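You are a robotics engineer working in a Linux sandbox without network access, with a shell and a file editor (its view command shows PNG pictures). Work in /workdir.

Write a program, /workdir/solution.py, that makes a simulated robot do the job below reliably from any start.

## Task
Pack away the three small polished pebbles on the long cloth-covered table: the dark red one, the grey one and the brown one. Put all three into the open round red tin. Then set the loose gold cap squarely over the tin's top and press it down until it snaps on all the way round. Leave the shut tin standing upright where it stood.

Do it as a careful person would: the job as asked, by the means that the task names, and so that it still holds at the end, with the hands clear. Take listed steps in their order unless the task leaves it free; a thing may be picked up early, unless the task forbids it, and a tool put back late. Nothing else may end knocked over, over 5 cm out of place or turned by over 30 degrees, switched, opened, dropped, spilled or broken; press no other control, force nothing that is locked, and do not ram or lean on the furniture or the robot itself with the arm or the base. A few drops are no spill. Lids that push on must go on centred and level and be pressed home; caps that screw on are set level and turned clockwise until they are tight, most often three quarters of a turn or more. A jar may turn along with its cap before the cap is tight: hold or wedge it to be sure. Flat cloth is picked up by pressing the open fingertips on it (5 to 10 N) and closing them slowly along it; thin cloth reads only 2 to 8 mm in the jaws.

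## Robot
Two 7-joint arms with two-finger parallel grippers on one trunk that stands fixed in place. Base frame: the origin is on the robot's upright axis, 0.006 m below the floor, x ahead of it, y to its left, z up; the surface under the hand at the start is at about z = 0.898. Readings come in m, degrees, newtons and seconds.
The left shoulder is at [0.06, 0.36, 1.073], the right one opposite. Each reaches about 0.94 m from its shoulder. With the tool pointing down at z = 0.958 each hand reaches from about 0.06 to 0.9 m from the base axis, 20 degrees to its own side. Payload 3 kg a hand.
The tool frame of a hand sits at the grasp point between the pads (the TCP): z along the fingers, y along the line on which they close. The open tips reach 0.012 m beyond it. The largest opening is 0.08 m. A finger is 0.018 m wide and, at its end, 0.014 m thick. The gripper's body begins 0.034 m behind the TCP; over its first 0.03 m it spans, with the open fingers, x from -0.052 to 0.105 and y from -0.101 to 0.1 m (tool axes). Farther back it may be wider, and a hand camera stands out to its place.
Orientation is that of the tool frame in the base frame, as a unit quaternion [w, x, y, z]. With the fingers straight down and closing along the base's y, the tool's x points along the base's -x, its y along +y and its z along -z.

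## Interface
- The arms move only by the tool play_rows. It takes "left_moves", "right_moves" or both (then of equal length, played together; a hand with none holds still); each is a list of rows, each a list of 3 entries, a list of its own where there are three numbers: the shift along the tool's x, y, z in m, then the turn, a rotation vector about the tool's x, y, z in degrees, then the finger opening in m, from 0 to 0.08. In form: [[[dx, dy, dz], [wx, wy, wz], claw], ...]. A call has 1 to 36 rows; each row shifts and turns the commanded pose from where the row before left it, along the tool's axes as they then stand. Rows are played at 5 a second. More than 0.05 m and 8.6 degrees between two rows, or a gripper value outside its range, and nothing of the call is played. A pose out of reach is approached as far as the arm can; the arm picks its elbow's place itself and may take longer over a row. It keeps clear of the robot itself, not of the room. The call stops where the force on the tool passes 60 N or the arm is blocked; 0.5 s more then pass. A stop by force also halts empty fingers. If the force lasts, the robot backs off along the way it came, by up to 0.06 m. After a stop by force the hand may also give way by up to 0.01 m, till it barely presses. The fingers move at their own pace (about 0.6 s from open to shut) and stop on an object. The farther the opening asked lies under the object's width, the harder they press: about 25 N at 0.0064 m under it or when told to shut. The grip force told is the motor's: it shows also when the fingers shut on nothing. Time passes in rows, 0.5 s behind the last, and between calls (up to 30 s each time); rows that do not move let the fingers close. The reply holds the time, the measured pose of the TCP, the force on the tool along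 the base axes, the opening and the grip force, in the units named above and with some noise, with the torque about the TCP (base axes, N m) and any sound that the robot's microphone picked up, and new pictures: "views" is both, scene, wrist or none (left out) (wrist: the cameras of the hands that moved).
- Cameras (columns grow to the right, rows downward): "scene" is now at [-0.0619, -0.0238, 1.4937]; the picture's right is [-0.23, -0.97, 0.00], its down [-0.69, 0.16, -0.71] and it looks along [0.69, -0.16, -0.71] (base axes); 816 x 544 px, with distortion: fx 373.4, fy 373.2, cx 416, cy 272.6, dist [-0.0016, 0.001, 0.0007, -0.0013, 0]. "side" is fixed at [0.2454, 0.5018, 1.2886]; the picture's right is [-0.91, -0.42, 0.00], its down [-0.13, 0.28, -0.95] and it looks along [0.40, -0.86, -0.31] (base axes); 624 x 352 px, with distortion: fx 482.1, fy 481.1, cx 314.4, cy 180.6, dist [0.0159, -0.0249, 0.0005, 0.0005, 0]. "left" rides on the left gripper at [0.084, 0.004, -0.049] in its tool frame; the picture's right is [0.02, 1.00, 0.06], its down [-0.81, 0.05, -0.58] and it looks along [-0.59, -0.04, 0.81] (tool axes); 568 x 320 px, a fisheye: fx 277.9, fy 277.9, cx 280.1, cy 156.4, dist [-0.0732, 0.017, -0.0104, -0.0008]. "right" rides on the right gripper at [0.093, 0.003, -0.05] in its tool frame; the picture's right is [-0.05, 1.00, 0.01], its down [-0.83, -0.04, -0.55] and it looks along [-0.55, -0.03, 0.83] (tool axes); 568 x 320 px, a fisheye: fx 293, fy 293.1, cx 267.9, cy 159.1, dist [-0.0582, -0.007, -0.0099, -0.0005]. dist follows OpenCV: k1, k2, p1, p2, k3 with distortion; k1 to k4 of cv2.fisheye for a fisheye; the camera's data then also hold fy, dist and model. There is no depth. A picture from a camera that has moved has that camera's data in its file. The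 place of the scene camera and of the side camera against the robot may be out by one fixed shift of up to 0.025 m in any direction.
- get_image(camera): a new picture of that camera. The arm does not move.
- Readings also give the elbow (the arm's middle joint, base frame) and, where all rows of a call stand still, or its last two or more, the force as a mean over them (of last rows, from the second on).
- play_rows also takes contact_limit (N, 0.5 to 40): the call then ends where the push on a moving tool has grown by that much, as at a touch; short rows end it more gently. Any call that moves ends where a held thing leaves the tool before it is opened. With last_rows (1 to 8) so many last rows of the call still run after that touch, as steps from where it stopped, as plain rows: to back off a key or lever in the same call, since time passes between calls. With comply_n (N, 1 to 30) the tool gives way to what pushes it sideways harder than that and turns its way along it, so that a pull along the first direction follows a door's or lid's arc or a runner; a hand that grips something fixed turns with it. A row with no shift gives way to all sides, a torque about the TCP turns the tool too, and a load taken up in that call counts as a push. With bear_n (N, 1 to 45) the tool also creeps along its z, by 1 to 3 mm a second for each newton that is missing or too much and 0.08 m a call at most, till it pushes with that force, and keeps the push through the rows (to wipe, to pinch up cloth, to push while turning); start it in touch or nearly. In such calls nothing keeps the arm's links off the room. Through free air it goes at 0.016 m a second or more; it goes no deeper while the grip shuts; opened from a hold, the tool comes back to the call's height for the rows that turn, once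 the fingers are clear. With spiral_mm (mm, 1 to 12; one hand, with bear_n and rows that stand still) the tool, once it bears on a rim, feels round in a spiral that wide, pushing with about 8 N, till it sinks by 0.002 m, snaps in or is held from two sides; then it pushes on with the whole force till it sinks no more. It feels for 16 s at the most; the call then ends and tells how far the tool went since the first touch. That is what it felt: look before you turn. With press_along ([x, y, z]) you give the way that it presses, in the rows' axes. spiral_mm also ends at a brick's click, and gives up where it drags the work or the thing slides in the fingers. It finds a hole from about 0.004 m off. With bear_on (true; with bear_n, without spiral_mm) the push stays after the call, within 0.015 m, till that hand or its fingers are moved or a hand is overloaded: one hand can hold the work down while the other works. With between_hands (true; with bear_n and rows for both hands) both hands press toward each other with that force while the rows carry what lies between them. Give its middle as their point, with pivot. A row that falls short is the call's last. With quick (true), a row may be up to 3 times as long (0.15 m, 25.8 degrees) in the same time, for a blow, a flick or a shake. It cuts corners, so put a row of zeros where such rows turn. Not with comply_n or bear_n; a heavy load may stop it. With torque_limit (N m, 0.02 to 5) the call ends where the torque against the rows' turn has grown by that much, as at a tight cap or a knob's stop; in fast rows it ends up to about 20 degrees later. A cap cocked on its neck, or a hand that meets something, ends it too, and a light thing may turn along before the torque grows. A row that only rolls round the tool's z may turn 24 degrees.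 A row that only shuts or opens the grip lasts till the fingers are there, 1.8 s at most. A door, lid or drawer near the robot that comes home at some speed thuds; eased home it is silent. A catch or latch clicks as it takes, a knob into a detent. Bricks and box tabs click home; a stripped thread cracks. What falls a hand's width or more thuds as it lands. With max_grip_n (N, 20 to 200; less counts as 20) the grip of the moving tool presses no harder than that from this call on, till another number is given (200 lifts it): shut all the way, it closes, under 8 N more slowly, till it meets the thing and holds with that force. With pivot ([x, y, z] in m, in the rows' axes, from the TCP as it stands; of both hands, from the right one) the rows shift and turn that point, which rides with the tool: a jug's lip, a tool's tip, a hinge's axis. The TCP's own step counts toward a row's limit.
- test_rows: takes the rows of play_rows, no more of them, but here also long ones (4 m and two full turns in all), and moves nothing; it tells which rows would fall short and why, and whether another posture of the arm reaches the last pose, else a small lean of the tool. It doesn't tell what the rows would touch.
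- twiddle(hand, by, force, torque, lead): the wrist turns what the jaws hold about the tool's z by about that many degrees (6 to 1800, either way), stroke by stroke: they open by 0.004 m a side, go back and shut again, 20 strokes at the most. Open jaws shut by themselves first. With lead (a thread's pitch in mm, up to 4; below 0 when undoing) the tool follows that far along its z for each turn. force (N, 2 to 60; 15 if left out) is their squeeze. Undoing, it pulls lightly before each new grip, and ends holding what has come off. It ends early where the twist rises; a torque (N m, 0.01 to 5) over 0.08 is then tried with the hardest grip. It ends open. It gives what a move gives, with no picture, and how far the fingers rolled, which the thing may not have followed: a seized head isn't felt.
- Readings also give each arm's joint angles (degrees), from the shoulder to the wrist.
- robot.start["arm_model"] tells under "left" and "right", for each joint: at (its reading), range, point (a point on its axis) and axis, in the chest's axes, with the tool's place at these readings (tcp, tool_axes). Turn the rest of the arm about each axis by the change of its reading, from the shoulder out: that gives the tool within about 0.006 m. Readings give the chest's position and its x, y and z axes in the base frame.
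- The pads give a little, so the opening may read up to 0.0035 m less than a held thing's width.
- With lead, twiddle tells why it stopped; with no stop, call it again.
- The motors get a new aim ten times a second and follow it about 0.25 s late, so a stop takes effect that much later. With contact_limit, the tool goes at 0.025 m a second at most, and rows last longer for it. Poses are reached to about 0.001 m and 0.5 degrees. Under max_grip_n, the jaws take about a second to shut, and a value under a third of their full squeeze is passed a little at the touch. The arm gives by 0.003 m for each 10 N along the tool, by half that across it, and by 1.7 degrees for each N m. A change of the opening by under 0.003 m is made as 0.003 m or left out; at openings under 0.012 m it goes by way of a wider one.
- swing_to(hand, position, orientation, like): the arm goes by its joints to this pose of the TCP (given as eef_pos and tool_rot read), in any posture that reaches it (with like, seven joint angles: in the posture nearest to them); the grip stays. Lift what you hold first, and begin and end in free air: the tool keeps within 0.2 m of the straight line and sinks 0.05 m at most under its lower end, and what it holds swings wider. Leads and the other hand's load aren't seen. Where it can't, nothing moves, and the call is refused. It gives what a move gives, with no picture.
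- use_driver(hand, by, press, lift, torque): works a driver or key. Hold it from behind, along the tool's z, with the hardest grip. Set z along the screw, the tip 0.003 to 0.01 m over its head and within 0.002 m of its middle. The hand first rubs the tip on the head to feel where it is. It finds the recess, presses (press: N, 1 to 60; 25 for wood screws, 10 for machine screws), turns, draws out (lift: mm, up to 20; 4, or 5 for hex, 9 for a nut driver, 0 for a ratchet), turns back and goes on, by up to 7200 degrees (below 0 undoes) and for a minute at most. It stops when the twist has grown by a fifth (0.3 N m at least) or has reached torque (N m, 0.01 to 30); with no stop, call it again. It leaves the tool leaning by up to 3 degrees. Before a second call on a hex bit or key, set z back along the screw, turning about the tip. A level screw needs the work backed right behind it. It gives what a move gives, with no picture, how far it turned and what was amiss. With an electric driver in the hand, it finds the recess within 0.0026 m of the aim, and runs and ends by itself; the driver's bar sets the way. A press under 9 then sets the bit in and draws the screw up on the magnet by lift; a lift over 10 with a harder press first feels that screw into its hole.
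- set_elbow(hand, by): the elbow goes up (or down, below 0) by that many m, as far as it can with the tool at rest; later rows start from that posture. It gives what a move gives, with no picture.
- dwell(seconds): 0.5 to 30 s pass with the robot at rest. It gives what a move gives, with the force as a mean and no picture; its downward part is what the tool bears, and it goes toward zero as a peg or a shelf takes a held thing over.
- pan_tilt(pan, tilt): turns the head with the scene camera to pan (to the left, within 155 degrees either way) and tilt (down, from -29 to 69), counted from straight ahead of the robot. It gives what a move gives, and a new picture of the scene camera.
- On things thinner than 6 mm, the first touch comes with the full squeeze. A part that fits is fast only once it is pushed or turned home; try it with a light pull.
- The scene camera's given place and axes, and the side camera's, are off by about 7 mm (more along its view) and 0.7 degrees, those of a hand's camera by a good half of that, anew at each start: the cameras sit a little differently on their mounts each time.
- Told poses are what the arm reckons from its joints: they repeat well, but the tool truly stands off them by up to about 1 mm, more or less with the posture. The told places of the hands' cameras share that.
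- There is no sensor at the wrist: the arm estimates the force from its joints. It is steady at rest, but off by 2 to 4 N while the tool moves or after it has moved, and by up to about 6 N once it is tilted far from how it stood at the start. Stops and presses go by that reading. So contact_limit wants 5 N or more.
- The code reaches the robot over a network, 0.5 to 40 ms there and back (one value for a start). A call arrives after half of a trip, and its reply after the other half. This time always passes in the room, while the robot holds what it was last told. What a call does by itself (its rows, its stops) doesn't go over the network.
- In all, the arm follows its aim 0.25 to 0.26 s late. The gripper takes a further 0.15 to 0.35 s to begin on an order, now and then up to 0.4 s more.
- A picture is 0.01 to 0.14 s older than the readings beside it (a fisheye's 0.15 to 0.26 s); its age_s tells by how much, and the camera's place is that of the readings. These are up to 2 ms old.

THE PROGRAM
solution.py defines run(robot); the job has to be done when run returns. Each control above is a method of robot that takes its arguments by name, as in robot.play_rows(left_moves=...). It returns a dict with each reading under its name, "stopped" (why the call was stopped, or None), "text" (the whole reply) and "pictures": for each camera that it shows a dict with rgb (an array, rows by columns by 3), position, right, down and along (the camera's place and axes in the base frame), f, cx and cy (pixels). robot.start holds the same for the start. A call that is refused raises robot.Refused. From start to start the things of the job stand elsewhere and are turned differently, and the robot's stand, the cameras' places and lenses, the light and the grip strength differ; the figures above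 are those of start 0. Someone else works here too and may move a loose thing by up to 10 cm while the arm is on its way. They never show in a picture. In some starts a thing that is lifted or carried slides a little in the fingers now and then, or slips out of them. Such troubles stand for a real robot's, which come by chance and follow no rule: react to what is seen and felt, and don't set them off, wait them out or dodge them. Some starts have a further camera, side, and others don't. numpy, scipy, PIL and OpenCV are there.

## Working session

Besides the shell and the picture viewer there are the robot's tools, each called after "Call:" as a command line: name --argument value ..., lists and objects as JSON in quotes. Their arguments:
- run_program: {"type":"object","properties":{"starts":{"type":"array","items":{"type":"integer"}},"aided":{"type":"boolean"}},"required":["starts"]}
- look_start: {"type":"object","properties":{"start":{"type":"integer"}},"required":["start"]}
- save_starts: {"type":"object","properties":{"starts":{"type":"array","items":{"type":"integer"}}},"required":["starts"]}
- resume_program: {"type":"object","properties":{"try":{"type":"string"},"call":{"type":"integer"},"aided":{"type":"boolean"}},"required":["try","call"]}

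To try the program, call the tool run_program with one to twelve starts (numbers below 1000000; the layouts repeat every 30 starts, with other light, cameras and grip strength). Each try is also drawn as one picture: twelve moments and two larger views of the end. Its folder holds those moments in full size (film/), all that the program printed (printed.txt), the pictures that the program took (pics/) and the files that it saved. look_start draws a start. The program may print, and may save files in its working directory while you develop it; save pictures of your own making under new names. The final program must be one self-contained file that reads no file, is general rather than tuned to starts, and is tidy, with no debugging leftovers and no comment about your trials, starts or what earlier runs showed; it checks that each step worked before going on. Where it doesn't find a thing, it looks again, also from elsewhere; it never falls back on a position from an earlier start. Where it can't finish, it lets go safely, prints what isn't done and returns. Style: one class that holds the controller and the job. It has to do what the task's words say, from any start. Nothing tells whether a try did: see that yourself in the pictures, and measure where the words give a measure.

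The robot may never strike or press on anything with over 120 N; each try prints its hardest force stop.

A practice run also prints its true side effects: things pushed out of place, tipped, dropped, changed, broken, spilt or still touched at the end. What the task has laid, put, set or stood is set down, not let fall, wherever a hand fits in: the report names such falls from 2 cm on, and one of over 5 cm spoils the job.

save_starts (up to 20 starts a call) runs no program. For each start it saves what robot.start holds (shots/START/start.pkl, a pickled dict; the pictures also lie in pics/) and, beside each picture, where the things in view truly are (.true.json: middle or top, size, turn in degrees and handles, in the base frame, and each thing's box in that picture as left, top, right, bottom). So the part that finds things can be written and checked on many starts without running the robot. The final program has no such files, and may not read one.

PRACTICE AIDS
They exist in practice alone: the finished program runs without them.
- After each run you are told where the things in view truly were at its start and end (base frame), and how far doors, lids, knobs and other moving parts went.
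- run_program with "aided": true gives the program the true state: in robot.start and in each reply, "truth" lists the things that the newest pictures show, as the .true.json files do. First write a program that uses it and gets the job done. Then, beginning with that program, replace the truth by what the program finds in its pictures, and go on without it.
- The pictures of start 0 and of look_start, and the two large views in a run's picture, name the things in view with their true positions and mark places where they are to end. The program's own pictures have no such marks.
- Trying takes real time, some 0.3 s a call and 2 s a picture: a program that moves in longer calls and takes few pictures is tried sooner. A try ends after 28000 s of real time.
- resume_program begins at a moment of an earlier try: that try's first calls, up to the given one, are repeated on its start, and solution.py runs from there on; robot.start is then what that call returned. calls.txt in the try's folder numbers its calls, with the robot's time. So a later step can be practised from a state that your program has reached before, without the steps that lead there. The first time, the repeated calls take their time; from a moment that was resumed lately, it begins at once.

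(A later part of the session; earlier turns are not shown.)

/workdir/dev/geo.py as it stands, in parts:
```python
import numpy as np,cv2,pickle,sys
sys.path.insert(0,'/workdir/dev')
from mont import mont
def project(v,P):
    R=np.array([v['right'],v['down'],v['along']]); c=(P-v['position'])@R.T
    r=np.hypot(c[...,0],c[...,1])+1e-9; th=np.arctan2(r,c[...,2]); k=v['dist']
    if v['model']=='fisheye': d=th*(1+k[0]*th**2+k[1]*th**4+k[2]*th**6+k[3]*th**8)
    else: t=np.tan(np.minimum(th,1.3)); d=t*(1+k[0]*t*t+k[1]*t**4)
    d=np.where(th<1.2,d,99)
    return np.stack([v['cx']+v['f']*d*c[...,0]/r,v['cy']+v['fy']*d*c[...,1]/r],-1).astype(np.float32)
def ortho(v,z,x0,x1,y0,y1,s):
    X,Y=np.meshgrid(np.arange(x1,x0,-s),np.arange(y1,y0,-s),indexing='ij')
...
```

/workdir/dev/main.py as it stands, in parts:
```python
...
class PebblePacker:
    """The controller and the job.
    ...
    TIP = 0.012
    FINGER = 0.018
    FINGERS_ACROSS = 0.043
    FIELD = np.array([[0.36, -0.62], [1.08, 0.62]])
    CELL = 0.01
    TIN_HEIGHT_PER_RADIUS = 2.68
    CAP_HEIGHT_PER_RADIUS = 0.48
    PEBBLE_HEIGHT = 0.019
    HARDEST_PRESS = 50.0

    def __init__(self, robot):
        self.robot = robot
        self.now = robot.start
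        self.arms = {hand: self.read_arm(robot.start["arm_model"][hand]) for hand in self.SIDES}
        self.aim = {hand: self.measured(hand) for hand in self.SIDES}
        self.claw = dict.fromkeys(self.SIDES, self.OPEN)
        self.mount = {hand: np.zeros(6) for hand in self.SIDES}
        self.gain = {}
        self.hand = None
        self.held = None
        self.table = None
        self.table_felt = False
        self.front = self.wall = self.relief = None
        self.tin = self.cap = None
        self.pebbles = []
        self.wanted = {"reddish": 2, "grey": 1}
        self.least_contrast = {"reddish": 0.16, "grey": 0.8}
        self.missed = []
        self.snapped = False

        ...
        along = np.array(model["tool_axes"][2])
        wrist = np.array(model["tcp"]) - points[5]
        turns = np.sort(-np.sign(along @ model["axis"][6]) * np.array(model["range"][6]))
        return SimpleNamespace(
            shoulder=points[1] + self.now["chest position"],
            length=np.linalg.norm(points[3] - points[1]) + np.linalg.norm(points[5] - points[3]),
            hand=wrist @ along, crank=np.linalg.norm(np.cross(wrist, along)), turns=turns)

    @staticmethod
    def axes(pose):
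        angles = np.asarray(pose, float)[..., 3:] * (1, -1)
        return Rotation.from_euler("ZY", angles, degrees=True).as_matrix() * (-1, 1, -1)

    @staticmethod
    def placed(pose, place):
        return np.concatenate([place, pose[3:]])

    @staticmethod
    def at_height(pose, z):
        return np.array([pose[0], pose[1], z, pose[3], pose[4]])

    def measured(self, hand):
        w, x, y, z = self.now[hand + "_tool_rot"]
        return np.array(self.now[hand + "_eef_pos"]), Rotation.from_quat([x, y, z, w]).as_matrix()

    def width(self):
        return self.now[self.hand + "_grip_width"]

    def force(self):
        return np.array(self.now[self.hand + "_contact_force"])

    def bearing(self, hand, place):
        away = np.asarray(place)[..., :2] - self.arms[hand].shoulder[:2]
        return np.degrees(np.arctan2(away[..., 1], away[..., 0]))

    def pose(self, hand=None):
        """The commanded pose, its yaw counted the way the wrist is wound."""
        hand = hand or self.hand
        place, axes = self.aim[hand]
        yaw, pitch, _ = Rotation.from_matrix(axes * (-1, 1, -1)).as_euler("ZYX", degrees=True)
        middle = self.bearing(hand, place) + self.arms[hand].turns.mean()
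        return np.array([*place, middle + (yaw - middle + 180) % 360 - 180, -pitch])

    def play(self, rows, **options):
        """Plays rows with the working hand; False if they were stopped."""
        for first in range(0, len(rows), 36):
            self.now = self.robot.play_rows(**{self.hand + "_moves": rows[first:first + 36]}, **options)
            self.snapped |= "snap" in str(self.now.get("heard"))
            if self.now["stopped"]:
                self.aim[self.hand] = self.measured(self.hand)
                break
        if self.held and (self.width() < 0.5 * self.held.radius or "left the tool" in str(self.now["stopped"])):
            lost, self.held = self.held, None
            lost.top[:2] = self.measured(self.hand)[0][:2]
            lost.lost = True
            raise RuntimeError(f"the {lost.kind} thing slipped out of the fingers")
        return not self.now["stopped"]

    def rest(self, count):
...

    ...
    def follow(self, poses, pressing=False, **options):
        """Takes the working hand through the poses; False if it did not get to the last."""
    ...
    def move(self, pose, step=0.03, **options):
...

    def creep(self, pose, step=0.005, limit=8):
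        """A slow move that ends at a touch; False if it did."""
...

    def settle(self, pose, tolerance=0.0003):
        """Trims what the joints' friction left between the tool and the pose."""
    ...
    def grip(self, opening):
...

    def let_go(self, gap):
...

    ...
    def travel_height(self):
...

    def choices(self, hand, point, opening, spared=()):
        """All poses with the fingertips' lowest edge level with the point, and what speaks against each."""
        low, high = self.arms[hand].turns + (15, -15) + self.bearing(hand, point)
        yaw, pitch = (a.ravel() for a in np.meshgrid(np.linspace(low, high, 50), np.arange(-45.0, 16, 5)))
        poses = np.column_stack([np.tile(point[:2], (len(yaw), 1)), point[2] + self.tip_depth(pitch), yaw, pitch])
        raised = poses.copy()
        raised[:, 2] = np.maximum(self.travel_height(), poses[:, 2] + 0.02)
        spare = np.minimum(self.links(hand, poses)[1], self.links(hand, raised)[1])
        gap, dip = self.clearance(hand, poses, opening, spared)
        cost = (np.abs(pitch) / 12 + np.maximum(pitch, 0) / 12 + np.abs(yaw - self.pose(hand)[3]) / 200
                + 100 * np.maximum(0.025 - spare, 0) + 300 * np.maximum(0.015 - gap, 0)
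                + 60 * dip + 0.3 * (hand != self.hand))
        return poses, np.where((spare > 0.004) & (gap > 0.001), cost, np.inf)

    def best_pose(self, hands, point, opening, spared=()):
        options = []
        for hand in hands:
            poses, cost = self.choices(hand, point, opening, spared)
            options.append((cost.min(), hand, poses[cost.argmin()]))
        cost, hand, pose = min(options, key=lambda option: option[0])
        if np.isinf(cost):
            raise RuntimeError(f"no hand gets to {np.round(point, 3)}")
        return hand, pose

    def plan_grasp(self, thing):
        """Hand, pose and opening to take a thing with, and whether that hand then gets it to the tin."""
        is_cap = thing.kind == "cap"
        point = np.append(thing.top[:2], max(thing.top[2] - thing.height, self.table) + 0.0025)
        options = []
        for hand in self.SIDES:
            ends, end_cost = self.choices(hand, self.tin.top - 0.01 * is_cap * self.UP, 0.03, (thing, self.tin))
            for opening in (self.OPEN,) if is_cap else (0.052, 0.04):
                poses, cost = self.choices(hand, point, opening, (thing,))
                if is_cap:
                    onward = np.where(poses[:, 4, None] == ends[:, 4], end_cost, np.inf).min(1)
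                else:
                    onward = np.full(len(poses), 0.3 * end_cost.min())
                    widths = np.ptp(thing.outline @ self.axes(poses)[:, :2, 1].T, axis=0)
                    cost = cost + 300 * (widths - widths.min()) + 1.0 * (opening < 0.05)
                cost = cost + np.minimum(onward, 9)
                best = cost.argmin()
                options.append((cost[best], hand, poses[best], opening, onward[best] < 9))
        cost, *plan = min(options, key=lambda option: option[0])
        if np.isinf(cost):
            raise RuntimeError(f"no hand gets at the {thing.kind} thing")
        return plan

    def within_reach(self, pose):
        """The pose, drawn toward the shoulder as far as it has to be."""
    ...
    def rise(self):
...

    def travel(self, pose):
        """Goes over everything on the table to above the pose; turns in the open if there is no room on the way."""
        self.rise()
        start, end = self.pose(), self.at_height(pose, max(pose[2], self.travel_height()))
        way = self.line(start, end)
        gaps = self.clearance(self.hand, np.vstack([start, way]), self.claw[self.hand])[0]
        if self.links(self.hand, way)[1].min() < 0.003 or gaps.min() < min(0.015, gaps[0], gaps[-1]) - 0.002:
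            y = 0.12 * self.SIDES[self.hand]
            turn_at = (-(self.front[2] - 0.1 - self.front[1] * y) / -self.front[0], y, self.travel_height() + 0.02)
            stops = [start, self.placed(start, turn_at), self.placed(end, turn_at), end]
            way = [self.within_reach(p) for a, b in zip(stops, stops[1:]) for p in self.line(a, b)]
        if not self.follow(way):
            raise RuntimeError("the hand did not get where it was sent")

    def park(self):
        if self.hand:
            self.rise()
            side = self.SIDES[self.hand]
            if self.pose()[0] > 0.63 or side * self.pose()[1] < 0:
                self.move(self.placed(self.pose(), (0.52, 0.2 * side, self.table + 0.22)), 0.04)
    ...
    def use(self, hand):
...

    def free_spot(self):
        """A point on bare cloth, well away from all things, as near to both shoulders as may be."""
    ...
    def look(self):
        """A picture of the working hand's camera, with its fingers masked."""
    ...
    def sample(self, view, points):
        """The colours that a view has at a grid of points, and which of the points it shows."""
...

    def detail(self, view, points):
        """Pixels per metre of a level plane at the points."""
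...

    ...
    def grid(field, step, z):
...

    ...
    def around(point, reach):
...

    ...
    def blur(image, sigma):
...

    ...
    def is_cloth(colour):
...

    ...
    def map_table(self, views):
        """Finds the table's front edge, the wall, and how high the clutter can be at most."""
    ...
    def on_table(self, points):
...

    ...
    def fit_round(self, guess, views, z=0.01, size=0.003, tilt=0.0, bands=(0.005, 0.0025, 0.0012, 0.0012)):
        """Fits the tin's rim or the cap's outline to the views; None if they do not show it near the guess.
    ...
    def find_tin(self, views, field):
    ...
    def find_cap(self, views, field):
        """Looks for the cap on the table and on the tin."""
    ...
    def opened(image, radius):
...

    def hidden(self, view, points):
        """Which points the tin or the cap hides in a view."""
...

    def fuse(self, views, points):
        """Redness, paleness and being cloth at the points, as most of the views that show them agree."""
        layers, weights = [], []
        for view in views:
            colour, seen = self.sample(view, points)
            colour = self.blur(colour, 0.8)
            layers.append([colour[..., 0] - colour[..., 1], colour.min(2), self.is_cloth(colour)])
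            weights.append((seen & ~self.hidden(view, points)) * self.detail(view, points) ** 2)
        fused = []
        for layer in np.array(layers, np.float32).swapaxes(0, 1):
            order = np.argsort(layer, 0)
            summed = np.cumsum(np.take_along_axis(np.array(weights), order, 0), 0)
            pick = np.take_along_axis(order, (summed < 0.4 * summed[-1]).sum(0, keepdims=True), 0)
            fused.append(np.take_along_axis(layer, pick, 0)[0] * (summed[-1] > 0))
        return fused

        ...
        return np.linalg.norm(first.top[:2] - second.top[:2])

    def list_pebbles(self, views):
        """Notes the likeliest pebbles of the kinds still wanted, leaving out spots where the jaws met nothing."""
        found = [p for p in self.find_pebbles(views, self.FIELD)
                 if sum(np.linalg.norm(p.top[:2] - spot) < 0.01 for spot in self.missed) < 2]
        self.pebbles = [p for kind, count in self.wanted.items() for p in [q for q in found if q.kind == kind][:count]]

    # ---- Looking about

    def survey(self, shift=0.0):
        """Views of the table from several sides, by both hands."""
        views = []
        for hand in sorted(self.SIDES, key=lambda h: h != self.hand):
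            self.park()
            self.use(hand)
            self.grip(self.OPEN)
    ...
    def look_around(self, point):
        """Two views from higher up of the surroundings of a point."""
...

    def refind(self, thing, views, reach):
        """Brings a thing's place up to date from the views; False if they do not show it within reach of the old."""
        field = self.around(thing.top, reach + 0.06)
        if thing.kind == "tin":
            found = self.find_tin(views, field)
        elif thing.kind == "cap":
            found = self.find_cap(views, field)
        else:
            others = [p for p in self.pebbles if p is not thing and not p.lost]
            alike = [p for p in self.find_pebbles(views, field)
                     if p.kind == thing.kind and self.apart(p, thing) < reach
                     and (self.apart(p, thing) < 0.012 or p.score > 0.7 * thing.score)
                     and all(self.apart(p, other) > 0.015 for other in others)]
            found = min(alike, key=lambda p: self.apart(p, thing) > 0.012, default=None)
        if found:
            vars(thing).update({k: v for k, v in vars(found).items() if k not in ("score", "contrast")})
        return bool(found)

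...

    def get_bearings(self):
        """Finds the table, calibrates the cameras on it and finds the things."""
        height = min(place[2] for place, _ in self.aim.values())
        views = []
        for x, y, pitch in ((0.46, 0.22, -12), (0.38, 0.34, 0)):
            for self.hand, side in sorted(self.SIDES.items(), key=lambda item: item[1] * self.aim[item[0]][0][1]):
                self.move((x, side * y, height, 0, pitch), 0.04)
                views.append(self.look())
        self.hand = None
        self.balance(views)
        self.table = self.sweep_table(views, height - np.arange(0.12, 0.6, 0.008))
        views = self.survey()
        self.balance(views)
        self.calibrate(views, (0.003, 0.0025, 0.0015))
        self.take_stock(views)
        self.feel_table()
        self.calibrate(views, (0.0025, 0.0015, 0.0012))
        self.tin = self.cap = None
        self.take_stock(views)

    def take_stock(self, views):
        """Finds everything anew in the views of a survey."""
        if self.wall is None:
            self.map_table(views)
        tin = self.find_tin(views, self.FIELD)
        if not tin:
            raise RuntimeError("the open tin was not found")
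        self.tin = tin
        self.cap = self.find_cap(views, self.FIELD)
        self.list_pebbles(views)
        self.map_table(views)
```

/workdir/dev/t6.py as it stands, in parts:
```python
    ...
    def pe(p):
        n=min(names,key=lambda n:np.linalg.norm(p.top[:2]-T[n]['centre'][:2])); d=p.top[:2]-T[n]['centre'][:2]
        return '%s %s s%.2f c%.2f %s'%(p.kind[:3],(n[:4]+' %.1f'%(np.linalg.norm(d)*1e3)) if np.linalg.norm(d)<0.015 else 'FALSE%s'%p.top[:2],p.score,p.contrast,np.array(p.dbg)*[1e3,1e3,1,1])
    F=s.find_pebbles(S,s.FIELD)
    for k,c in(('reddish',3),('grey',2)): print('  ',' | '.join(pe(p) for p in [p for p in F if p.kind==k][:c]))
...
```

```bash
cd /workdir && cp dev/main.py dev/main_v0.py && python3 - <<'EOF'
import re
s=open('dev/main.py').read()
def rep(a,b,n=1):
    global s
    assert s.count(a)>=1,a
    s=s.replace(a,b) if n==0 else s.replace(a,b,n)
rep('''        self.least_contrast = {"reddish": 0.16, "grey": 0.8}
        self.missed = []
''','''        self.least_score = 0.6
        self.failed = []
''')
rep('''            turn_at = (-(self.front[2] - 0.1 - self.front[1] * y) / -self.front[0], y, self.travel_height() + 0.02)
''','''            edge = (self.front[2] - self.front[1] * y) / self.front[0]
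            turn_at = (edge + 0.1, y, self.travel_height() + 0.02)
''')
rep('''                + 60 * dip + 0.3 * (hand != self.hand))
''','''                + 60 * dip + 0.3 * (hand != self.hand))
        for other, failed in self.failed:
            cost += 3 * (other == hand) * np.exp(-(((poses - failed) / (0.04, 0.04, 0.2, 35, 15)) ** 2).sum(1))
''')
rep('''    def best_pose(self, hands, point, opening, spared=()):
        options = []
        for hand in hands:
            poses, cost = self.choices(hand, point, opening, spared)
            options.append((cost.min(), hand, poses[cost.argmin()]))
        cost, hand, pose = min(options, key=lambda option: option[0])
        if np.isinf(cost):
            raise RuntimeError(f"no hand gets to {np.round(point, 3)}")
        return hand, pose
''','''    def best_pose(self, hands, point, opening, spared=(), pitch=None):
        options = []
        for hand in hands:
            poses, cost = self.choices(hand, point, opening, spared, pitch)
            options.append((cost.min(), hand, poses[cost.argmin()]))
        cost, hand, pose = min(options, key=lambda option: option[0])
        if np.isinf(cost):
            raise RuntimeError(f"no hand gets to {np.round(point, 3)}")
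        return hand, pose
''')
rep('''    def choices(self, hand, point, opening, spared=()):''','''    def choices(self, hand, point, opening, spared=(), pitch=None):''')
rep('''        yaw, pitch = (a.ravel() for a in np.meshgrid(np.linspace(low, high, 50), np.arange(-45.0, 16, 5)))
''','''        pitches = np.arange(-45.0, 16, 5) if pitch is None else pitch
        yaw, pitch = (a.ravel() for a in np.meshgrid(np.linspace(low, high, 50), pitches))
''')
rep('''        if not self.follow(way):
            raise RuntimeError("the hand did not get where it was sent")
''','''        if not self.follow(way):
            self.fail(pose, "the hand did not get where it was sent")

    def fail(self, pose, reason):
        """Gives up a step, and marks its pose so that the next attempt chooses another."""
        self.failed.append((self.hand, pose))
        raise RuntimeError(reason)
''')
# pebbles
a=s.index('    def fuse(self'); b=s.index('    # ---- Looking about')
s=s[:a]+'''    def shades(self, views, points):
        """For each view: redness, paleness and being cloth at the points, and how much the view counts there."""
        colours, seen = (np.array(a) for a in zip(*(self.sample(view, points) for view in views)))
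        colours = np.array([self.blur(colour, 0.8) for colour in colours])
        layers = {"reddish": 3 * (colours[..., 0] - colours[..., 1]), "grey": 0.7 * colours.min(-1),
                  "cloth": self.is_cloth(colours).astype(np.float32)}
        return layers, seen * np.array([~self.hidden(view, points) * self.detail(view, points) ** 2 for view in views])

    def fuse(self, views, points):
        """The shades at the points, as most of the views that show them agree."""
        layers, weights = self.shades(views, points)
        for name, layer in layers.items():
            order = np.argsort(layer, 0)
            summed = np.cumsum(np.take_along_axis(weights, order, 0), 0)
            pick = np.take_along_axis(order, (summed < 0.4 * summed[-1]).sum(0, keepdims=True), 0)
            layers[name] = np.take_along_axis(layer, pick, 0)[0] * (summed[-1] > 0)
        return layers

    def find_pebbles(self, views, field):
        """Small round patches that are reddish (the dark red and the brown pebble) or grey."""
        step = 0.0015
        points = self.grid(field, step, self.table + self.PEBBLE_HEIGHT / 2)
        red, pale, cloth = self.fuse(views, points).values()
        found = []
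        for kind, layer in (("reddish", self.blur(red, 0.8)), ("grey", pale)):
            lift = self.opened(layer - self.opened(layer, 14), 3)
            peaks = self.opened(lift, 4) * self.on_table(points)
            while peaks.max() > 0.4:
                peak, contrast = np.unravel_index(peaks.argmax(), peaks.shape), peaks.max()
                share = 0.45 if kind == "reddish" else 0.65
                labels = cv2.connectedComponents((lift > share * contrast).astype(np.uint8))[1]
                patch = labels == labels[peak]
                away = cv2.distanceTransform((~patch).astype(np.uint8), cv2.DIST_L2, 3) * step
                peaks[away < 0.006] = 0
                spots = points[patch][:, :2]
                narrow, long = 4 * np.sqrt(np.abs(np.linalg.eigvalsh(np.cov(spots.T))))
                rim = (away > 0.005) & (away < 0.016)
                plain = np.mean((cloth[rim] > 0) | (np.abs(red[rim]) < 0.25 * pale[rim]))
                tint = np.median(red[patch]) / (np.median(pale[patch]) + 0.07)
                if 0.013 < narrow and 0.018 < long < 0.045 and (tint > 0.5) == (kind == "reddish") and plain > 0.5:
                    shape = np.exp(-(np.log(np.sqrt(narrow * long) / 0.024) / 0.45) ** 2) * min(1, 1.5 * narrow / long)
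                    found.append(SimpleNamespace(
                        kind=kind, top=np.append(spots.mean(0), self.table + self.PEBBLE_HEIGHT), radius=long / 2,
                        height=self.PEBBLE_HEIGHT, up=self.UP, outline=spots - spots.mean(0), lost=False,
                        score=contrast * shape * plain * (0.5 + 0.5 * cloth[rim].mean())))
        return found

    def standing_out(self, patch, views, height):
        """How clearly a patch shows when the views are laid over each other at a height above the table."""
        step = 0.002
        layers, weights = self.shades(views, self.grid(self.around(patch.top, 0.028), step, self.table + height))
        blend = (layers[patch.kind] * weights).sum(0) / (weights.sum(0) + 1)
        reach = np.hypot(*np.mgrid[-9:10, -9:10]) * step
        disc, ring = reach < 0.012, (reach > 0.012) & (reach < 0.018)
        spot = disc / disc.sum() - ring / ring.sum()
        return max(cv2.matchTemplate(blend.astype(np.float32), spot.astype(np.float32), cv2.TM_CCORR).max(), 1e-3)

    def list_pebbles(self, views):
        """Notes the pebbles that lie on the table: unlike the cloth's flecks, they stand out best above it."""
        found = self.find_pebbles(views, self.FIELD)
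        for patch in found:
            flat, raised = (self.standing_out(patch, views, height) for height in (0, 0.6 * self.PEBBLE_HEIGHT))
            patch.score = np.sqrt(patch.score * raised) * min(1, raised / flat)
        self.ranked = found = sorted(found, key=lambda patch: -patch.score)
        found = [patch for patch in found if patch.score > self.least_score]
        self.pebbles = [p for kind, count in self.wanted.items() for p in [q for q in found if q.kind == kind][:count]]

'''+s[b:]
a=s.index('    def refind(self'); b=s.index('    def get_bearings')
s=s[:a]+'''    @staticmethod
    def apart(first, second):
        return np.linalg.norm(first[:2] - second[:2])

    def refind(self, thing, views):
        """Brings a thing's place up to date from a view or two; False if they do not show it near the old one."""
        if thing is self.tin:
            found = self.find_tin(views, self.around(thing.top, 0.2))
        elif thing is self.cap:
            found = self.find_cap(views, self.around(thing.top, 0.2))
        else:
            found = next((p for p in self.find_pebbles(views, self.around(thing.top, 0.08))
                          if p.kind == thing.kind and self.apart(p.top, thing.top) < 0.012), None)
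        if found:
            vars(thing).update(vars(found))
        return bool(found)

    def still_there(self, thing):
        """Looks whether a thing is where it was; the tin and the cap are looked for nearby if they are not."""
        before = thing.top
        found = self.refind(thing, [self.look()])
        if not found and thing.kind in ("tin", "cap"):
            found = self.refind(thing, self.look_around(thing.top))
        if not found:
            raise RuntimeError(f"the {self.NAMES[thing.kind]} is no longer to be seen where it was")
        return self.apart(thing.top, before) < 0.012

'''+s[b:]
a=s.index('    def take_stock')
s=s[:a]+'''    def take_stock(self, views):
        """Finds everything anew in the views of a survey."""
        if self.wall is None:
            self.map_table(views)
        tin = self.find_tin(views, self.FIELD)
        self.tin = tin or self.tin
        self.cap = self.tin and self.find_cap(views, self.FIELD)
        if not tin and not self.cap_on_tin():
            raise RuntimeError("the tin was not found")
        self.list_pebbles(views)
        self.map_table(views)

    def cap_on_tin(self):
        return bool(self.cap) and self.cap.top[2] > self.tin.top[2] - 0.01

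    # ---- Taking and putting

    def approach(self, thing):
        """Brings a hand over a thing as it lies now; gives the rest of the plan for taking it."""
        for _ in range(4):
            hand, pose, opening, reaches_tin = self.plan_grasp(thing)
            self.use(hand)
            self.grip(self.OPEN)
            self.travel(pose)
            if self.still_there(thing):
                return pose, opening, reaches_tin
        raise RuntimeError(f"the {self.NAMES[thing.kind]} does not stay where it is seen")

    def take(self, thing):
        """Picks a thing up; False if the hand that got at it cannot bring it to the tin."""
        name = self.NAMES[thing.kind]
        pose, opening, reaches_tin = self.approach(thing)
        lift = np.array([0, 0, 0.035, 0, 0])
        pose[:2] = thing.top[:2]
        self.travel(pose)
        self.grip(opening)
        if not self.creep(pose + lift):
            self.fail(pose, f"the hand was stopped on its way down to the {name}")
        if not self.refind(thing, [self.look()]) or self.apart(thing.top, pose) > 0.012:
            self.fail(pose, f"the {name} is not to be seen under the hand")
        pose[:2] = thing.top[:2]
        self.creep(pose + 0.7 * lift)
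        self.settle(pose + 0.7 * lift, 0.0005)
        if not self.creep(pose, 0.003, 6) and self.pose()[2] > pose[2] + 0.003:
            self.fail(pose, f"a finger came down on something at the {name}")
        self.grip(0)
        if self.width() < (2 * thing.radius - 0.007 if thing is self.cap else 0.011):
            self.fail(pose, f"the jaws did not get the {name}")
        place, axes = self.measured(self.hand)
        self.held, self.hold = thing, np.array([thing.top - place, thing.up]) @ axes * (1, 0, 1)
        self.move(self.pose() + lift, 0.008)
        self.rise()
        return reaches_tin

    def bringing(self, pose, top):
        """The pose, shifted so that the middle of the held thing's top comes to a point."""
        return self.placed(pose, top - self.axes(pose) @ self.hold[0])

    def upright_pitch(self):
        """The pitch at which the held thing is level."""
        return np.degrees(np.arctan2(-self.hold[1, 0], -self.hold[1, 2]))

    def put_aside(self):
        """Sets the held thing down on bare cloth, where both hands get at it."""
        thing, spot = self.held, self.free_spot()
        top = spot + thing.height * self.UP
        pose = self.bringing(self.best_pose([self.hand], spot, self.OPEN, pitch=self.upright_pitch())[1], top)
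        self.travel(pose)
        if self.creep(pose + (0, 0, 0.012, 0, 0)):
            self.creep(pose - (0, 0, 0.006, 0, 0), 0.002, 6)
        self.let_go(0.02)
        thing.top, thing.up = top, self.UP
        self.rise()

    def fetch(self, thing):
        """Gets a thing into a hand that reaches the tin, by way of the table if need be."""
        if not self.take(thing):
            self.put_aside()
            self.take(thing)

    # ---- The pebbles

    def pack(self, pebble):
        self.fetch(pebble)
        for _ in range(4):
            opening = self.width() + 0.008
            pose = self.best_pose([self.hand], self.tin.top + 0.002 * self.UP, opening, (self.tin,))[1]
            self.travel(pose)
            if not self.still_there(self.tin):
                continue
            middle = self.hold[0] - self.hold[1] * pebble.height / 2
            pose[:2] = (self.tin.top - self.axes(pose) @ middle)[:2]
            self.travel(pose)
            rim = self.creep(pose, 0.004, 6) and self.fit_round(self.tin, [self.look()], 0.001, 0.0003)
            if rim and self.apart(rim.top, self.tin.top) < 0.004:
                self.let_go(0.008)
                self.play(self.rest(3))
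                self.grip(0)
                if self.width() > 0.008:
                    self.grip(self.width() + 0.012)
                self.pebbles = [other for other in self.pebbles if other is not pebble]
                self.wanted[pebble.kind] -= 1
                self.rise()
                return
            self.failed.append((self.hand, pose))
        raise RuntimeError("the pebble could not be brought into the tin's mouth")

    # ---- The cap

    def sight(self):
        """Measures how the cap sits in the jaws; done beside the tin's rim, the camera's errors cancel."""
        place, axes = self.measured(self.hand)
        self.cap.top, self.cap.up = place + axes @ self.hold[0], axes @ self.hold[1]
        seen = self.fit_round(self.cap, [self.look()], 0.002, 0.0001, 0.05, (0.01, 0.005, 0.0025, 0.0012, 0.0012))
        if not seen:
            raise RuntimeError("the cap does not sit in the jaws as it was taken")
        self.hold = np.array([seen.top - place, seen.up]) @ axes

    def set_cap(self):
        """Sets the cap over the tin's top, feeling about a little if it lands on the rim."""
        self.fetch(self.cap)
        cap, tin = self.cap, self.tin
        for nudge in self.NUDGES:
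            pose = self.best_pose([self.hand], tin.top - 0.01 * self.UP, self.OPEN, (tin,), self.upright_pitch())[1]
            self.travel(pose)
            if not self.still_there(tin):
                continue
            self.travel(pose)
            self.sight()
            pose[4] = self.upright_pitch()
            beside = self.axes(pose * (1, 1, 1, 1, 0)) @ (*nudge, 0) * 0.0013
            pose = self.bringing(pose, tin.top + cap.height * self.UP + beside)
            if not self.creep(pose + (0, 0, 0.004, 0, 0), 0.004, 6):
                continue
            self.settle(pose + (0, 0, 0.004, 0, 0))
            touched = not self.creep(pose - (0, 0, cap.height + 0.004, 0, 0), 0.0012, 6)
            if touched and pose[2] - self.pose()[2] > 0.5 * cap.height:
                self.let_go(0.012)
                cap.top, cap.up = tin.top + (cap.height + self.pose()[2] - pose[2]) * self.UP, self.UP
                self.move(self.pose() + (0, 0, 0.025, 0, 0), 0.005)
                self.rise()
                return
        raise RuntimeError("the cap does not go over the tin's rim")

    def cap_seated(self):
        """Whether the cap, as last seen, lies level and low on the tin."""
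        return (self.cap_on_tin() and self.cap.top[2] - self.tin.top[2] < 0.62 * self.cap.height
                and self.cap.up[2] > np.cos(np.radians(6)))

    def press_cap(self):
        """Presses on the cap's middle with shut fingertips, harder step by step, until it snaps."""
        hand, pose = self.best_pose(self.SIDES, self.cap.top, 0, (self.tin, self.cap))
        self.use(hand)
        self.travel(pose)
        self.grip(self.OPEN)
        if not self.still_there(self.cap) or not self.cap_seated():
            raise RuntimeError("the cap does not lie squarely on the tin")
        tip = self.axes(pose) @ (np.sign(pose[4]) * self.FINGER / 2, 0, self.TIP)
        pose = self.placed(pose, self.cap.top - tip)
        self.travel(pose)
        self.grip(0)
        if not self.creep(pose + (0, 0, 0.006, 0, 0)) or self.creep(pose - (0, 0, 0.01, 0, 0), 0.0012, 6):
            self.fail(pose, "the cap's top was not felt where it was seen")
        self.play(self.rest(3))
        touch, idle = self.pose(), self.force()
        for _ in range(16):
            push = self.force() - idle
            if push[2] > (25 if self.snapped else self.HARDEST_PRESS):
                break
            relief = push[:2] / 6000 + 0.5 * (touch[:2] - self.measured(hand)[0][:2])
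            if not self.move(self.pose() + (*relief, -0.0025, 0, 0), 0.0015, pressing=True):
                break
        self.move(touch, 0.004, pressing=True)
        self.move(touch + (0, 0, 0.02, 0, 0), 0.01)
        if not self.snapped:
            self.fail(pose, "the cap did not snap on")

    # ---- The job

    def recover(self):
        """Leaves the working hand empty and above everything."""
        if self.hand:
            if self.held:
                self.put_aside()
            elif self.width() > self.claw[self.hand] + 0.003:
                self.let_go(0.015)
            self.rise()

    def advance(self, attempt):
        """Looks at how things stand and does what is to be done next; True once it sees the job done."""
        if self.table_felt:
            self.take_stock(self.survey(0.03 * (attempt % 3)))
        else:
            self.get_bearings()
        if self.snapped and self.cap_seated():
            return True
        self.snapped = False
        for pebble in sorted(self.pebbles, key=lambda pebble: self.apart(pebble.top, self.tin.top)):
            self.pack(pebble)
        if any(self.wanted.values()):
            self.least_score = max(0.45, self.least_score - 0.05)
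            raise RuntimeError("not all of the pebbles were found")
        if not self.cap:
            raise RuntimeError("the cap was not found")
        if not self.cap_seated():
            self.set_cap()
        self.press_cap()
        return False

    def work(self):
        for attempt in range(14):
            try:
                self.recover()
                if self.advance(attempt):
                    self.park()
                    print("The three pebbles are in the tin and its cap has snapped on.")
                    return
            except (RuntimeError, self.robot.Refused) as setback:
                print("Setback:", setback)
        self.recover()
        self.park()
        print(f"Not done: {sum(self.wanted.values())} pebbles are not packed, and the tin is not known to be shut.")


def run(robot):
    PebblePacker(robot).work()
'''
rep('''    HARDEST_PRESS = 50.0
''','''    HARDEST_PRESS = 50.0
    NUDGES = ((0, 0), (0, 0), (1, 0), (-1, 0), (0, 1), (0, -1), (0, 0), (2, 0), (-2, 0),
              (1, 1), (-1, 1), (1, -1), (-1, -1))
    NAMES = {"tin": "tin", "cap": "cap", "reddish": "red or brown pebble", "grey": "grey pebble"}
''')
rep('''        self.held = None
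        self.table = None''','''        self.held = self.hold = None
        self.table = None''')
rep('f"the {lost.kind} thing slipped','f"the {self.NAMES[lost.kind]} slipped')
rep('f"no hand gets at the {thing.kind} thing"','f"no hand gets at the {self.NAMES[thing.kind]}"')
open('dev/main.py','w').write(s)
EOF
cat > dev/rec.py <<'EOF'


# ---- development recorder (not part of the final program)
import pickle as _pk, time as _tm, traceback as _tb, copy as _cp
np.set_printoptions(precision=4, suppress=True, linewidth=200)
class _Rec:
    def __init__(s, robot):
        s._r = robot; s.start = robot.start; s.Refused = robot.Refused; s.log = []; s.T = {}; s.lines = []
        s.note(robot.start)
    def note(s, r):
        for t in r.get('truth') or []:
            if t['name'] in ('tea tin', 'garnet pebble', 'jasper pebble', 'quartz pebble') or (t['name'] == 'lid' and t['size'][0] > 0.05 and t['centre'][1] < 0.55):
                s.T[t['name']] = t
    def __getattr__(s, name):
        def call(**k):
            r = getattr(s._r, name)(**k); s.note(r)
            s.log.append((name, k, {a: b for a, b in r.items() if a != 'truth'}, dict(s.T)))
            return r
        return call
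def _fmt(a):
    if isinstance(a, SimpleNamespace) and hasattr(a, 'kind'):
        return '<%s %s r%.2f h%.1f up%s %s %s>' % (a.kind, a.top, a.radius * 1e3, a.height * 1e3, np.round(a.up[:2], 3), getattr(a, 'quality', ''), '%.2f' % a.score if hasattr(a, 'score') else '')
    if isinstance(a, SimpleNamespace): return 'view'
    if isinstance(a, (list, tuple)): return '[' + ','.join(_fmt(b) for b in a[:4]) + ']'
    return str(a)
def run(robot):
    R = _Rec(robot); P = PebblePacker(R); depth = [0]; states = []
    def say(*a): R.lines.append('%4d %6.1f ' % (len(R.log), P.now['t']) + ' ' * depth[0] + ' '.join(str(x) for x in a))
    def truth(): return ' '.join('%s%s' % (n[:4], np.array([*t['centre'][:2], t['foot_top_z'][1]])) for n, t in R.T.items())
    def wrap(name, leaf):
        f = getattr(P, name)
        def g(*a, **k):
            args = ' '.join(_fmt(x) for x in a)
            if not leaf: say('>', name, args)
            if name in ('refind', 'sight', 'take_stock', 'fit_round'):
                states.append((name, len(R.log), _cp.deepcopy({a: b for a, b in vars(P).items() if a != 'robot' and not callable(b)})))
            depth[0] += 1
            try: r = f(*a, **k)
            except Exception as e:
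                depth[0] -= 1; say('!', name, repr(e)); raise
            depth[0] -= 1
            extra = ''
            if name in ('creep', 'move', 'settle', 'grip'):
                extra = 'at %s F%s w%.4f %s %s' % (P.measured(P.hand)[0], P.force(), P.width(), (P.now['stopped'] or '')[:60], P.now.get('heard') or '')
            if name == 'refind': extra = _fmt(a[0]) + ' TRUE ' + truth()
            if name == 'sight': extra = str(P.hold.ravel()) + ' TRUE ' + truth()
            if name == 'calibrate': extra = 'table %.4f %s' % (P.table, P.mount)
            if name == 'take_stock': extra = '\n'.join(['', _fmt(P.tin), _fmt(P.cap), ' '.join('%s%s%.2f' % (p.kind[0], p.top[:2].round(3), p.score) for p in P.ranked[:7]), 'TRUE ' + truth()])
            if leaf or extra or r is not None: say('=' if leaf else '<', name, args if leaf else '', '->', _fmt(r), extra)
            if name == 'pack' and PEEK:
                pose = P.pose(); pose[4] = -25; ax = P.axes(pose)
                pose[:2] = P.tin.top[:2] - (ax @ (0.088, 0, -0.05))[:2]
                P.grip(0.08); P.travel(P.within_reach(pose)); P.look(); say('PEEK')
            return r
        setattr(P, name, g)
    for n in 'advance take pack put_aside set_cap press_cap travel survey look_around feel_table park'.split(): wrap(n, False)
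    for n in 'creep move settle grip refind sight plan_grasp best_pose calibrate take_stock fit_round'.split(): wrap(n, True)
    t = _tm.process_time()
    try: P.work()
    except Exception: print(_tb.format_exc())
    finally:
        print('cpu %.0f s, robot %.0f s, %d calls' % (_tm.process_time() - t, P.now['t'], len(R.log)))
        open('trace.txt', 'w').write('\n'.join(R.lines))
        _pk.dump(dict(start=robot.start, log=R.log, states=states), open('log.pkl', 'wb'))
PEEK = True
EOF
cat > dev/build.sh <<'EOF'
#!/bin/bash
cd /workdir && cat dev/main.py dev/rec.py > solution.py && python3 -m py_compile solution.py && (python3 -m pyflakes dev/main.py 2>/dev/null || true)
EOF
chmod +x dev/build.sh; dev/build.sh
sed -i 's/    F=s.find_pebbles(S,s.FIELD)/    F=s.ranked/; s/ c%.2f %s'"'"'%(p.kind/'"'"'%(p.kind/; s/,p.score,p.contrast,np.array(p.dbg)\*\[1e3,1e3,1,1\])/,p.score)/' dev/t6.py; python3 dev/t6.py 2>&1 | grep -v '^     '
```

```text
runs/006_start12/data.pkl t 3.2 4.1 front [-1.    0.03 -0.53] wall [1.   0.   0.98] D 0.07 [0.077, 0.075, 0.018]
  tin [ 0.55  0.63 -0.58] r35.37 h93.4 (362, 362, 0.25)  cap [-1.55  1.83  2.27] r36.97 h17.6 (125, 125, 0.21)
   red garn 0.3 s0.98 | red jasp 3.1 s0.83 | red FALSE[0.56 0.47] s0.37
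   gre quar 0.2 s0.90 | gre FALSE[0.77 0.61] s0.57
runs/006_start13/data.pkl t 3.3 4.1 front [-1.    0.1  -0.51] wall [1.   0.   0.95] D 0.064 [0.07, 0.068, 0.016]
  tin [-0.6   0.98 -0.43] r32.47 h84.5 (169, 169, 0.22)  cap [-1.14  0.03  0.56] r34.08 h15.8 (117, 117, 0.13)
   red jasp 0.8 s1.18 | red garn 2.5 s1.08 | red FALSE[0.62 0.53] s0.31
   gre quar 1.6 s0.90 | gre FALSE[0.68 0.04] s0.34
runs/006_start14/data.pkl t 3.1 4.3 front [-1.    0.07 -0.45] wall [ 1.   -0.04  0.91] D 0.07 [0.077, 0.075, 0.018]
  tin [ 0.12  0.79 -0.43] r35.14 h93.6 (413, 451, 0.42)  cap [-1.84  0.68  1.46] r37.27 h17.6 (149, 149, 0.16)
   red garn 3.3 s1.23 | red jasp 0.9 s0.94 | red FALSE[0.89 0.6 ] s0.27
   gre quar 3.9 s1.12 | gre FALSE[0.7  0.51] s0.60
runs/006_start2/data.pkl t 2.8 4.2 front [-1.   -0.03 -0.49] wall [1.   0.05 0.94] D 0.068 [0.075, 0.073, 0.018]
  tin [0.79 0.15 0.21] r34.13 h91.2 (385, 395, 0.35)  cap [-0.44 -0.36  1.52] r36.09 h17.1 (189, 189, 0.2)
   red jasp 0.4 s1.14 | red garn 1.5 s0.78 | red FALSE[0.79 0.61] s0.49
   gre quar 2.3 s1.17 | gre FALSE[0.72 0.55] s0.57
runs/006_start4/data.pkl t 3.4 4.9 front [-0.99 -0.1  -0.49] wall [0.99 0.11 0.89] D 0.055 [0.06, 0.059, 0.014]
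  tin [-0.02 -0.62 -0.55] r27.93 h73.4 (282, 282, 0.29)  cap [0.52 0.44 1.14] r29.19 h14.6 (315, 315, 0.19)
   red garn 1.3 s1.26 | red jasp 1.5 s1.12 | red FALSE[0.48 0.61] s0.36
   gre quar 1.6 s1.35 | gre FALSE[0.54 0.17] s0.24
runs/006_start7/data.pkl t 5.1 6.7 front [-1.   -0.06 -0.53] wall [1.   0.1  0.95] D 0.064 [0.07, 0.068, 0.016]
  tin [1.13 0.77 0.1 ] r32.14 h85.1 (333, 336, 0.36)  cap [-0.82  0.56  1.47] r33.94 h16.6 (208, 209, 0.17)
   red jasp 1.0 s1.03 | red garn 3.1 s0.98 | red FALSE[0.52 0.48] s0.40
   gre quar 1.7 s0.77 | gre FALSE[0.76 0.58] s0.51
```

Call:
run_program --starts '[0]' --aided true

```text
start 0: the program ran to its end; ended at 326 s after 208 calls; force stops 0; side effects: none; picture: runs/008_start0/film.png
truly, at the start (base frame, m): garnet pebble middle [0.621, -0.072, 0.907], turned -171.0 degrees; tea tin middle [0.601, -0.315, 0.938], turned -38.0 degrees; quartz pebble middle [0.551, -0.223, 0.906], turned -46.0 degrees; jasper pebble middle [0.657, 0.031, 0.906], turned 35.0 degrees; sewing machine start button middle [0.635, -0.659, 1.059], slid to -0.0 (shut 0.0, open 0.003); sewing machine presser foot lever middle [0.66, -0.628, 1.015], slid to 0.0 (shut 0.0, open 0.014); stiff felt patch middle [0.467, -0.653, 0.899], turned 31.0 degrees; sewing machine needle bar middle [0.667, -0.664, 1.016], slid to 0.0 (shut 0.0, open 0.019); letter middle [0.769, 0.151, 0.898], its own corners [[0.699, 0.059, 0.898], [0.816, 0.045, 0.898], [0.839, 0.243, 0.898], [0.721, 0.257, 0.898]], 100% lying open; lid middle [0.663, -0.244, 0.905], turned -9.0 degrees; wall switch craft lamp rocker middle [0.911, 0.25, 1.24], turned to 5.0 degrees (shut -5.0, open 5.0); wall switch living lamp rocker middle [0.913, 0.28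, 1.24], turned to 5.0 degrees (shut -5.0, open 5.0)
truly, at the end (base frame, m): garnet pebble middle [0.585, -0.307, 0.914], turned 150.0 degrees; tea tin middle [0.599, -0.315, 0.938], turned -39.0 degrees; quartz pebble middle [0.597, -0.326, 0.91], turned -13.0 degrees; jasper pebble middle [0.612, -0.312, 0.911], turned 31.0 degrees; lid middle [0.599, -0.315, 0.973], turned -10.0 degrees; key ring middle [0.683, 0.414, 0.932], turned 19.0 degrees; book middle [0.671, 0.449, 0.914], turned -9.0 degrees; sewing machine start button middle [0.635, -0.659, 1.059], slid to -0.0 (shut 0.0, open 0.003); book middle [0.685, 0.432, 0.903], turned -13.0 degrees; book middle [0.709, 0.425, 0.925], turned -16.0 degrees; stiff felt patch middle [0.467, -0.653, 0.899], turned 31.0 degrees; sewing machine presser foot lever middle [0.66, -0.628, 1.015], slid to 0.0 (shut 0.0, open 0.014)
truly, parts that move: sewing machine start button slides from 0 (shut) to 3 (open) mm: -0 at the start, -0 to -0 on the way, -0 at the end; sewing machine presser foot lever slides from 0 (shut) to 14 (open) mm: 0 at the start, 0 to 0 on the way, 0 at the end; sewing machine needle bar slides from 0 (shut) to 19 (open) mm: 0 at the start, 0 to 0 on the way, 0 at the end; wall switch craft lamp rocker turns from -5 (shut) to 5 (open) degrees: 5 at the start, 5 to 5 on the way, 5 at the end; wall switch living lamp rocker turns from -5 (shut) to 5 (open) degrees: 5 at the start, 5 to 5 on the way, 5 at the end; floor heating thermostat plus button slides from 0 (shut) to 3 (open) mm: -0 at the start, -0 to -0 on the way, -0 at the end; floor heating thermostat minus button slides from 0 (shut) to 3 (open) mm: -0 at the start, -0 to -0 on the way, -0 at the end; copper round bell turns from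 -14 (shut) to 14 (open) degrees: -0 at the start, -0 to -0 on the way, -0 at the end
The three pebbles are in the tin and its cap has snapped on.
cpu 19 s, robot 326 s, 208 calls
```

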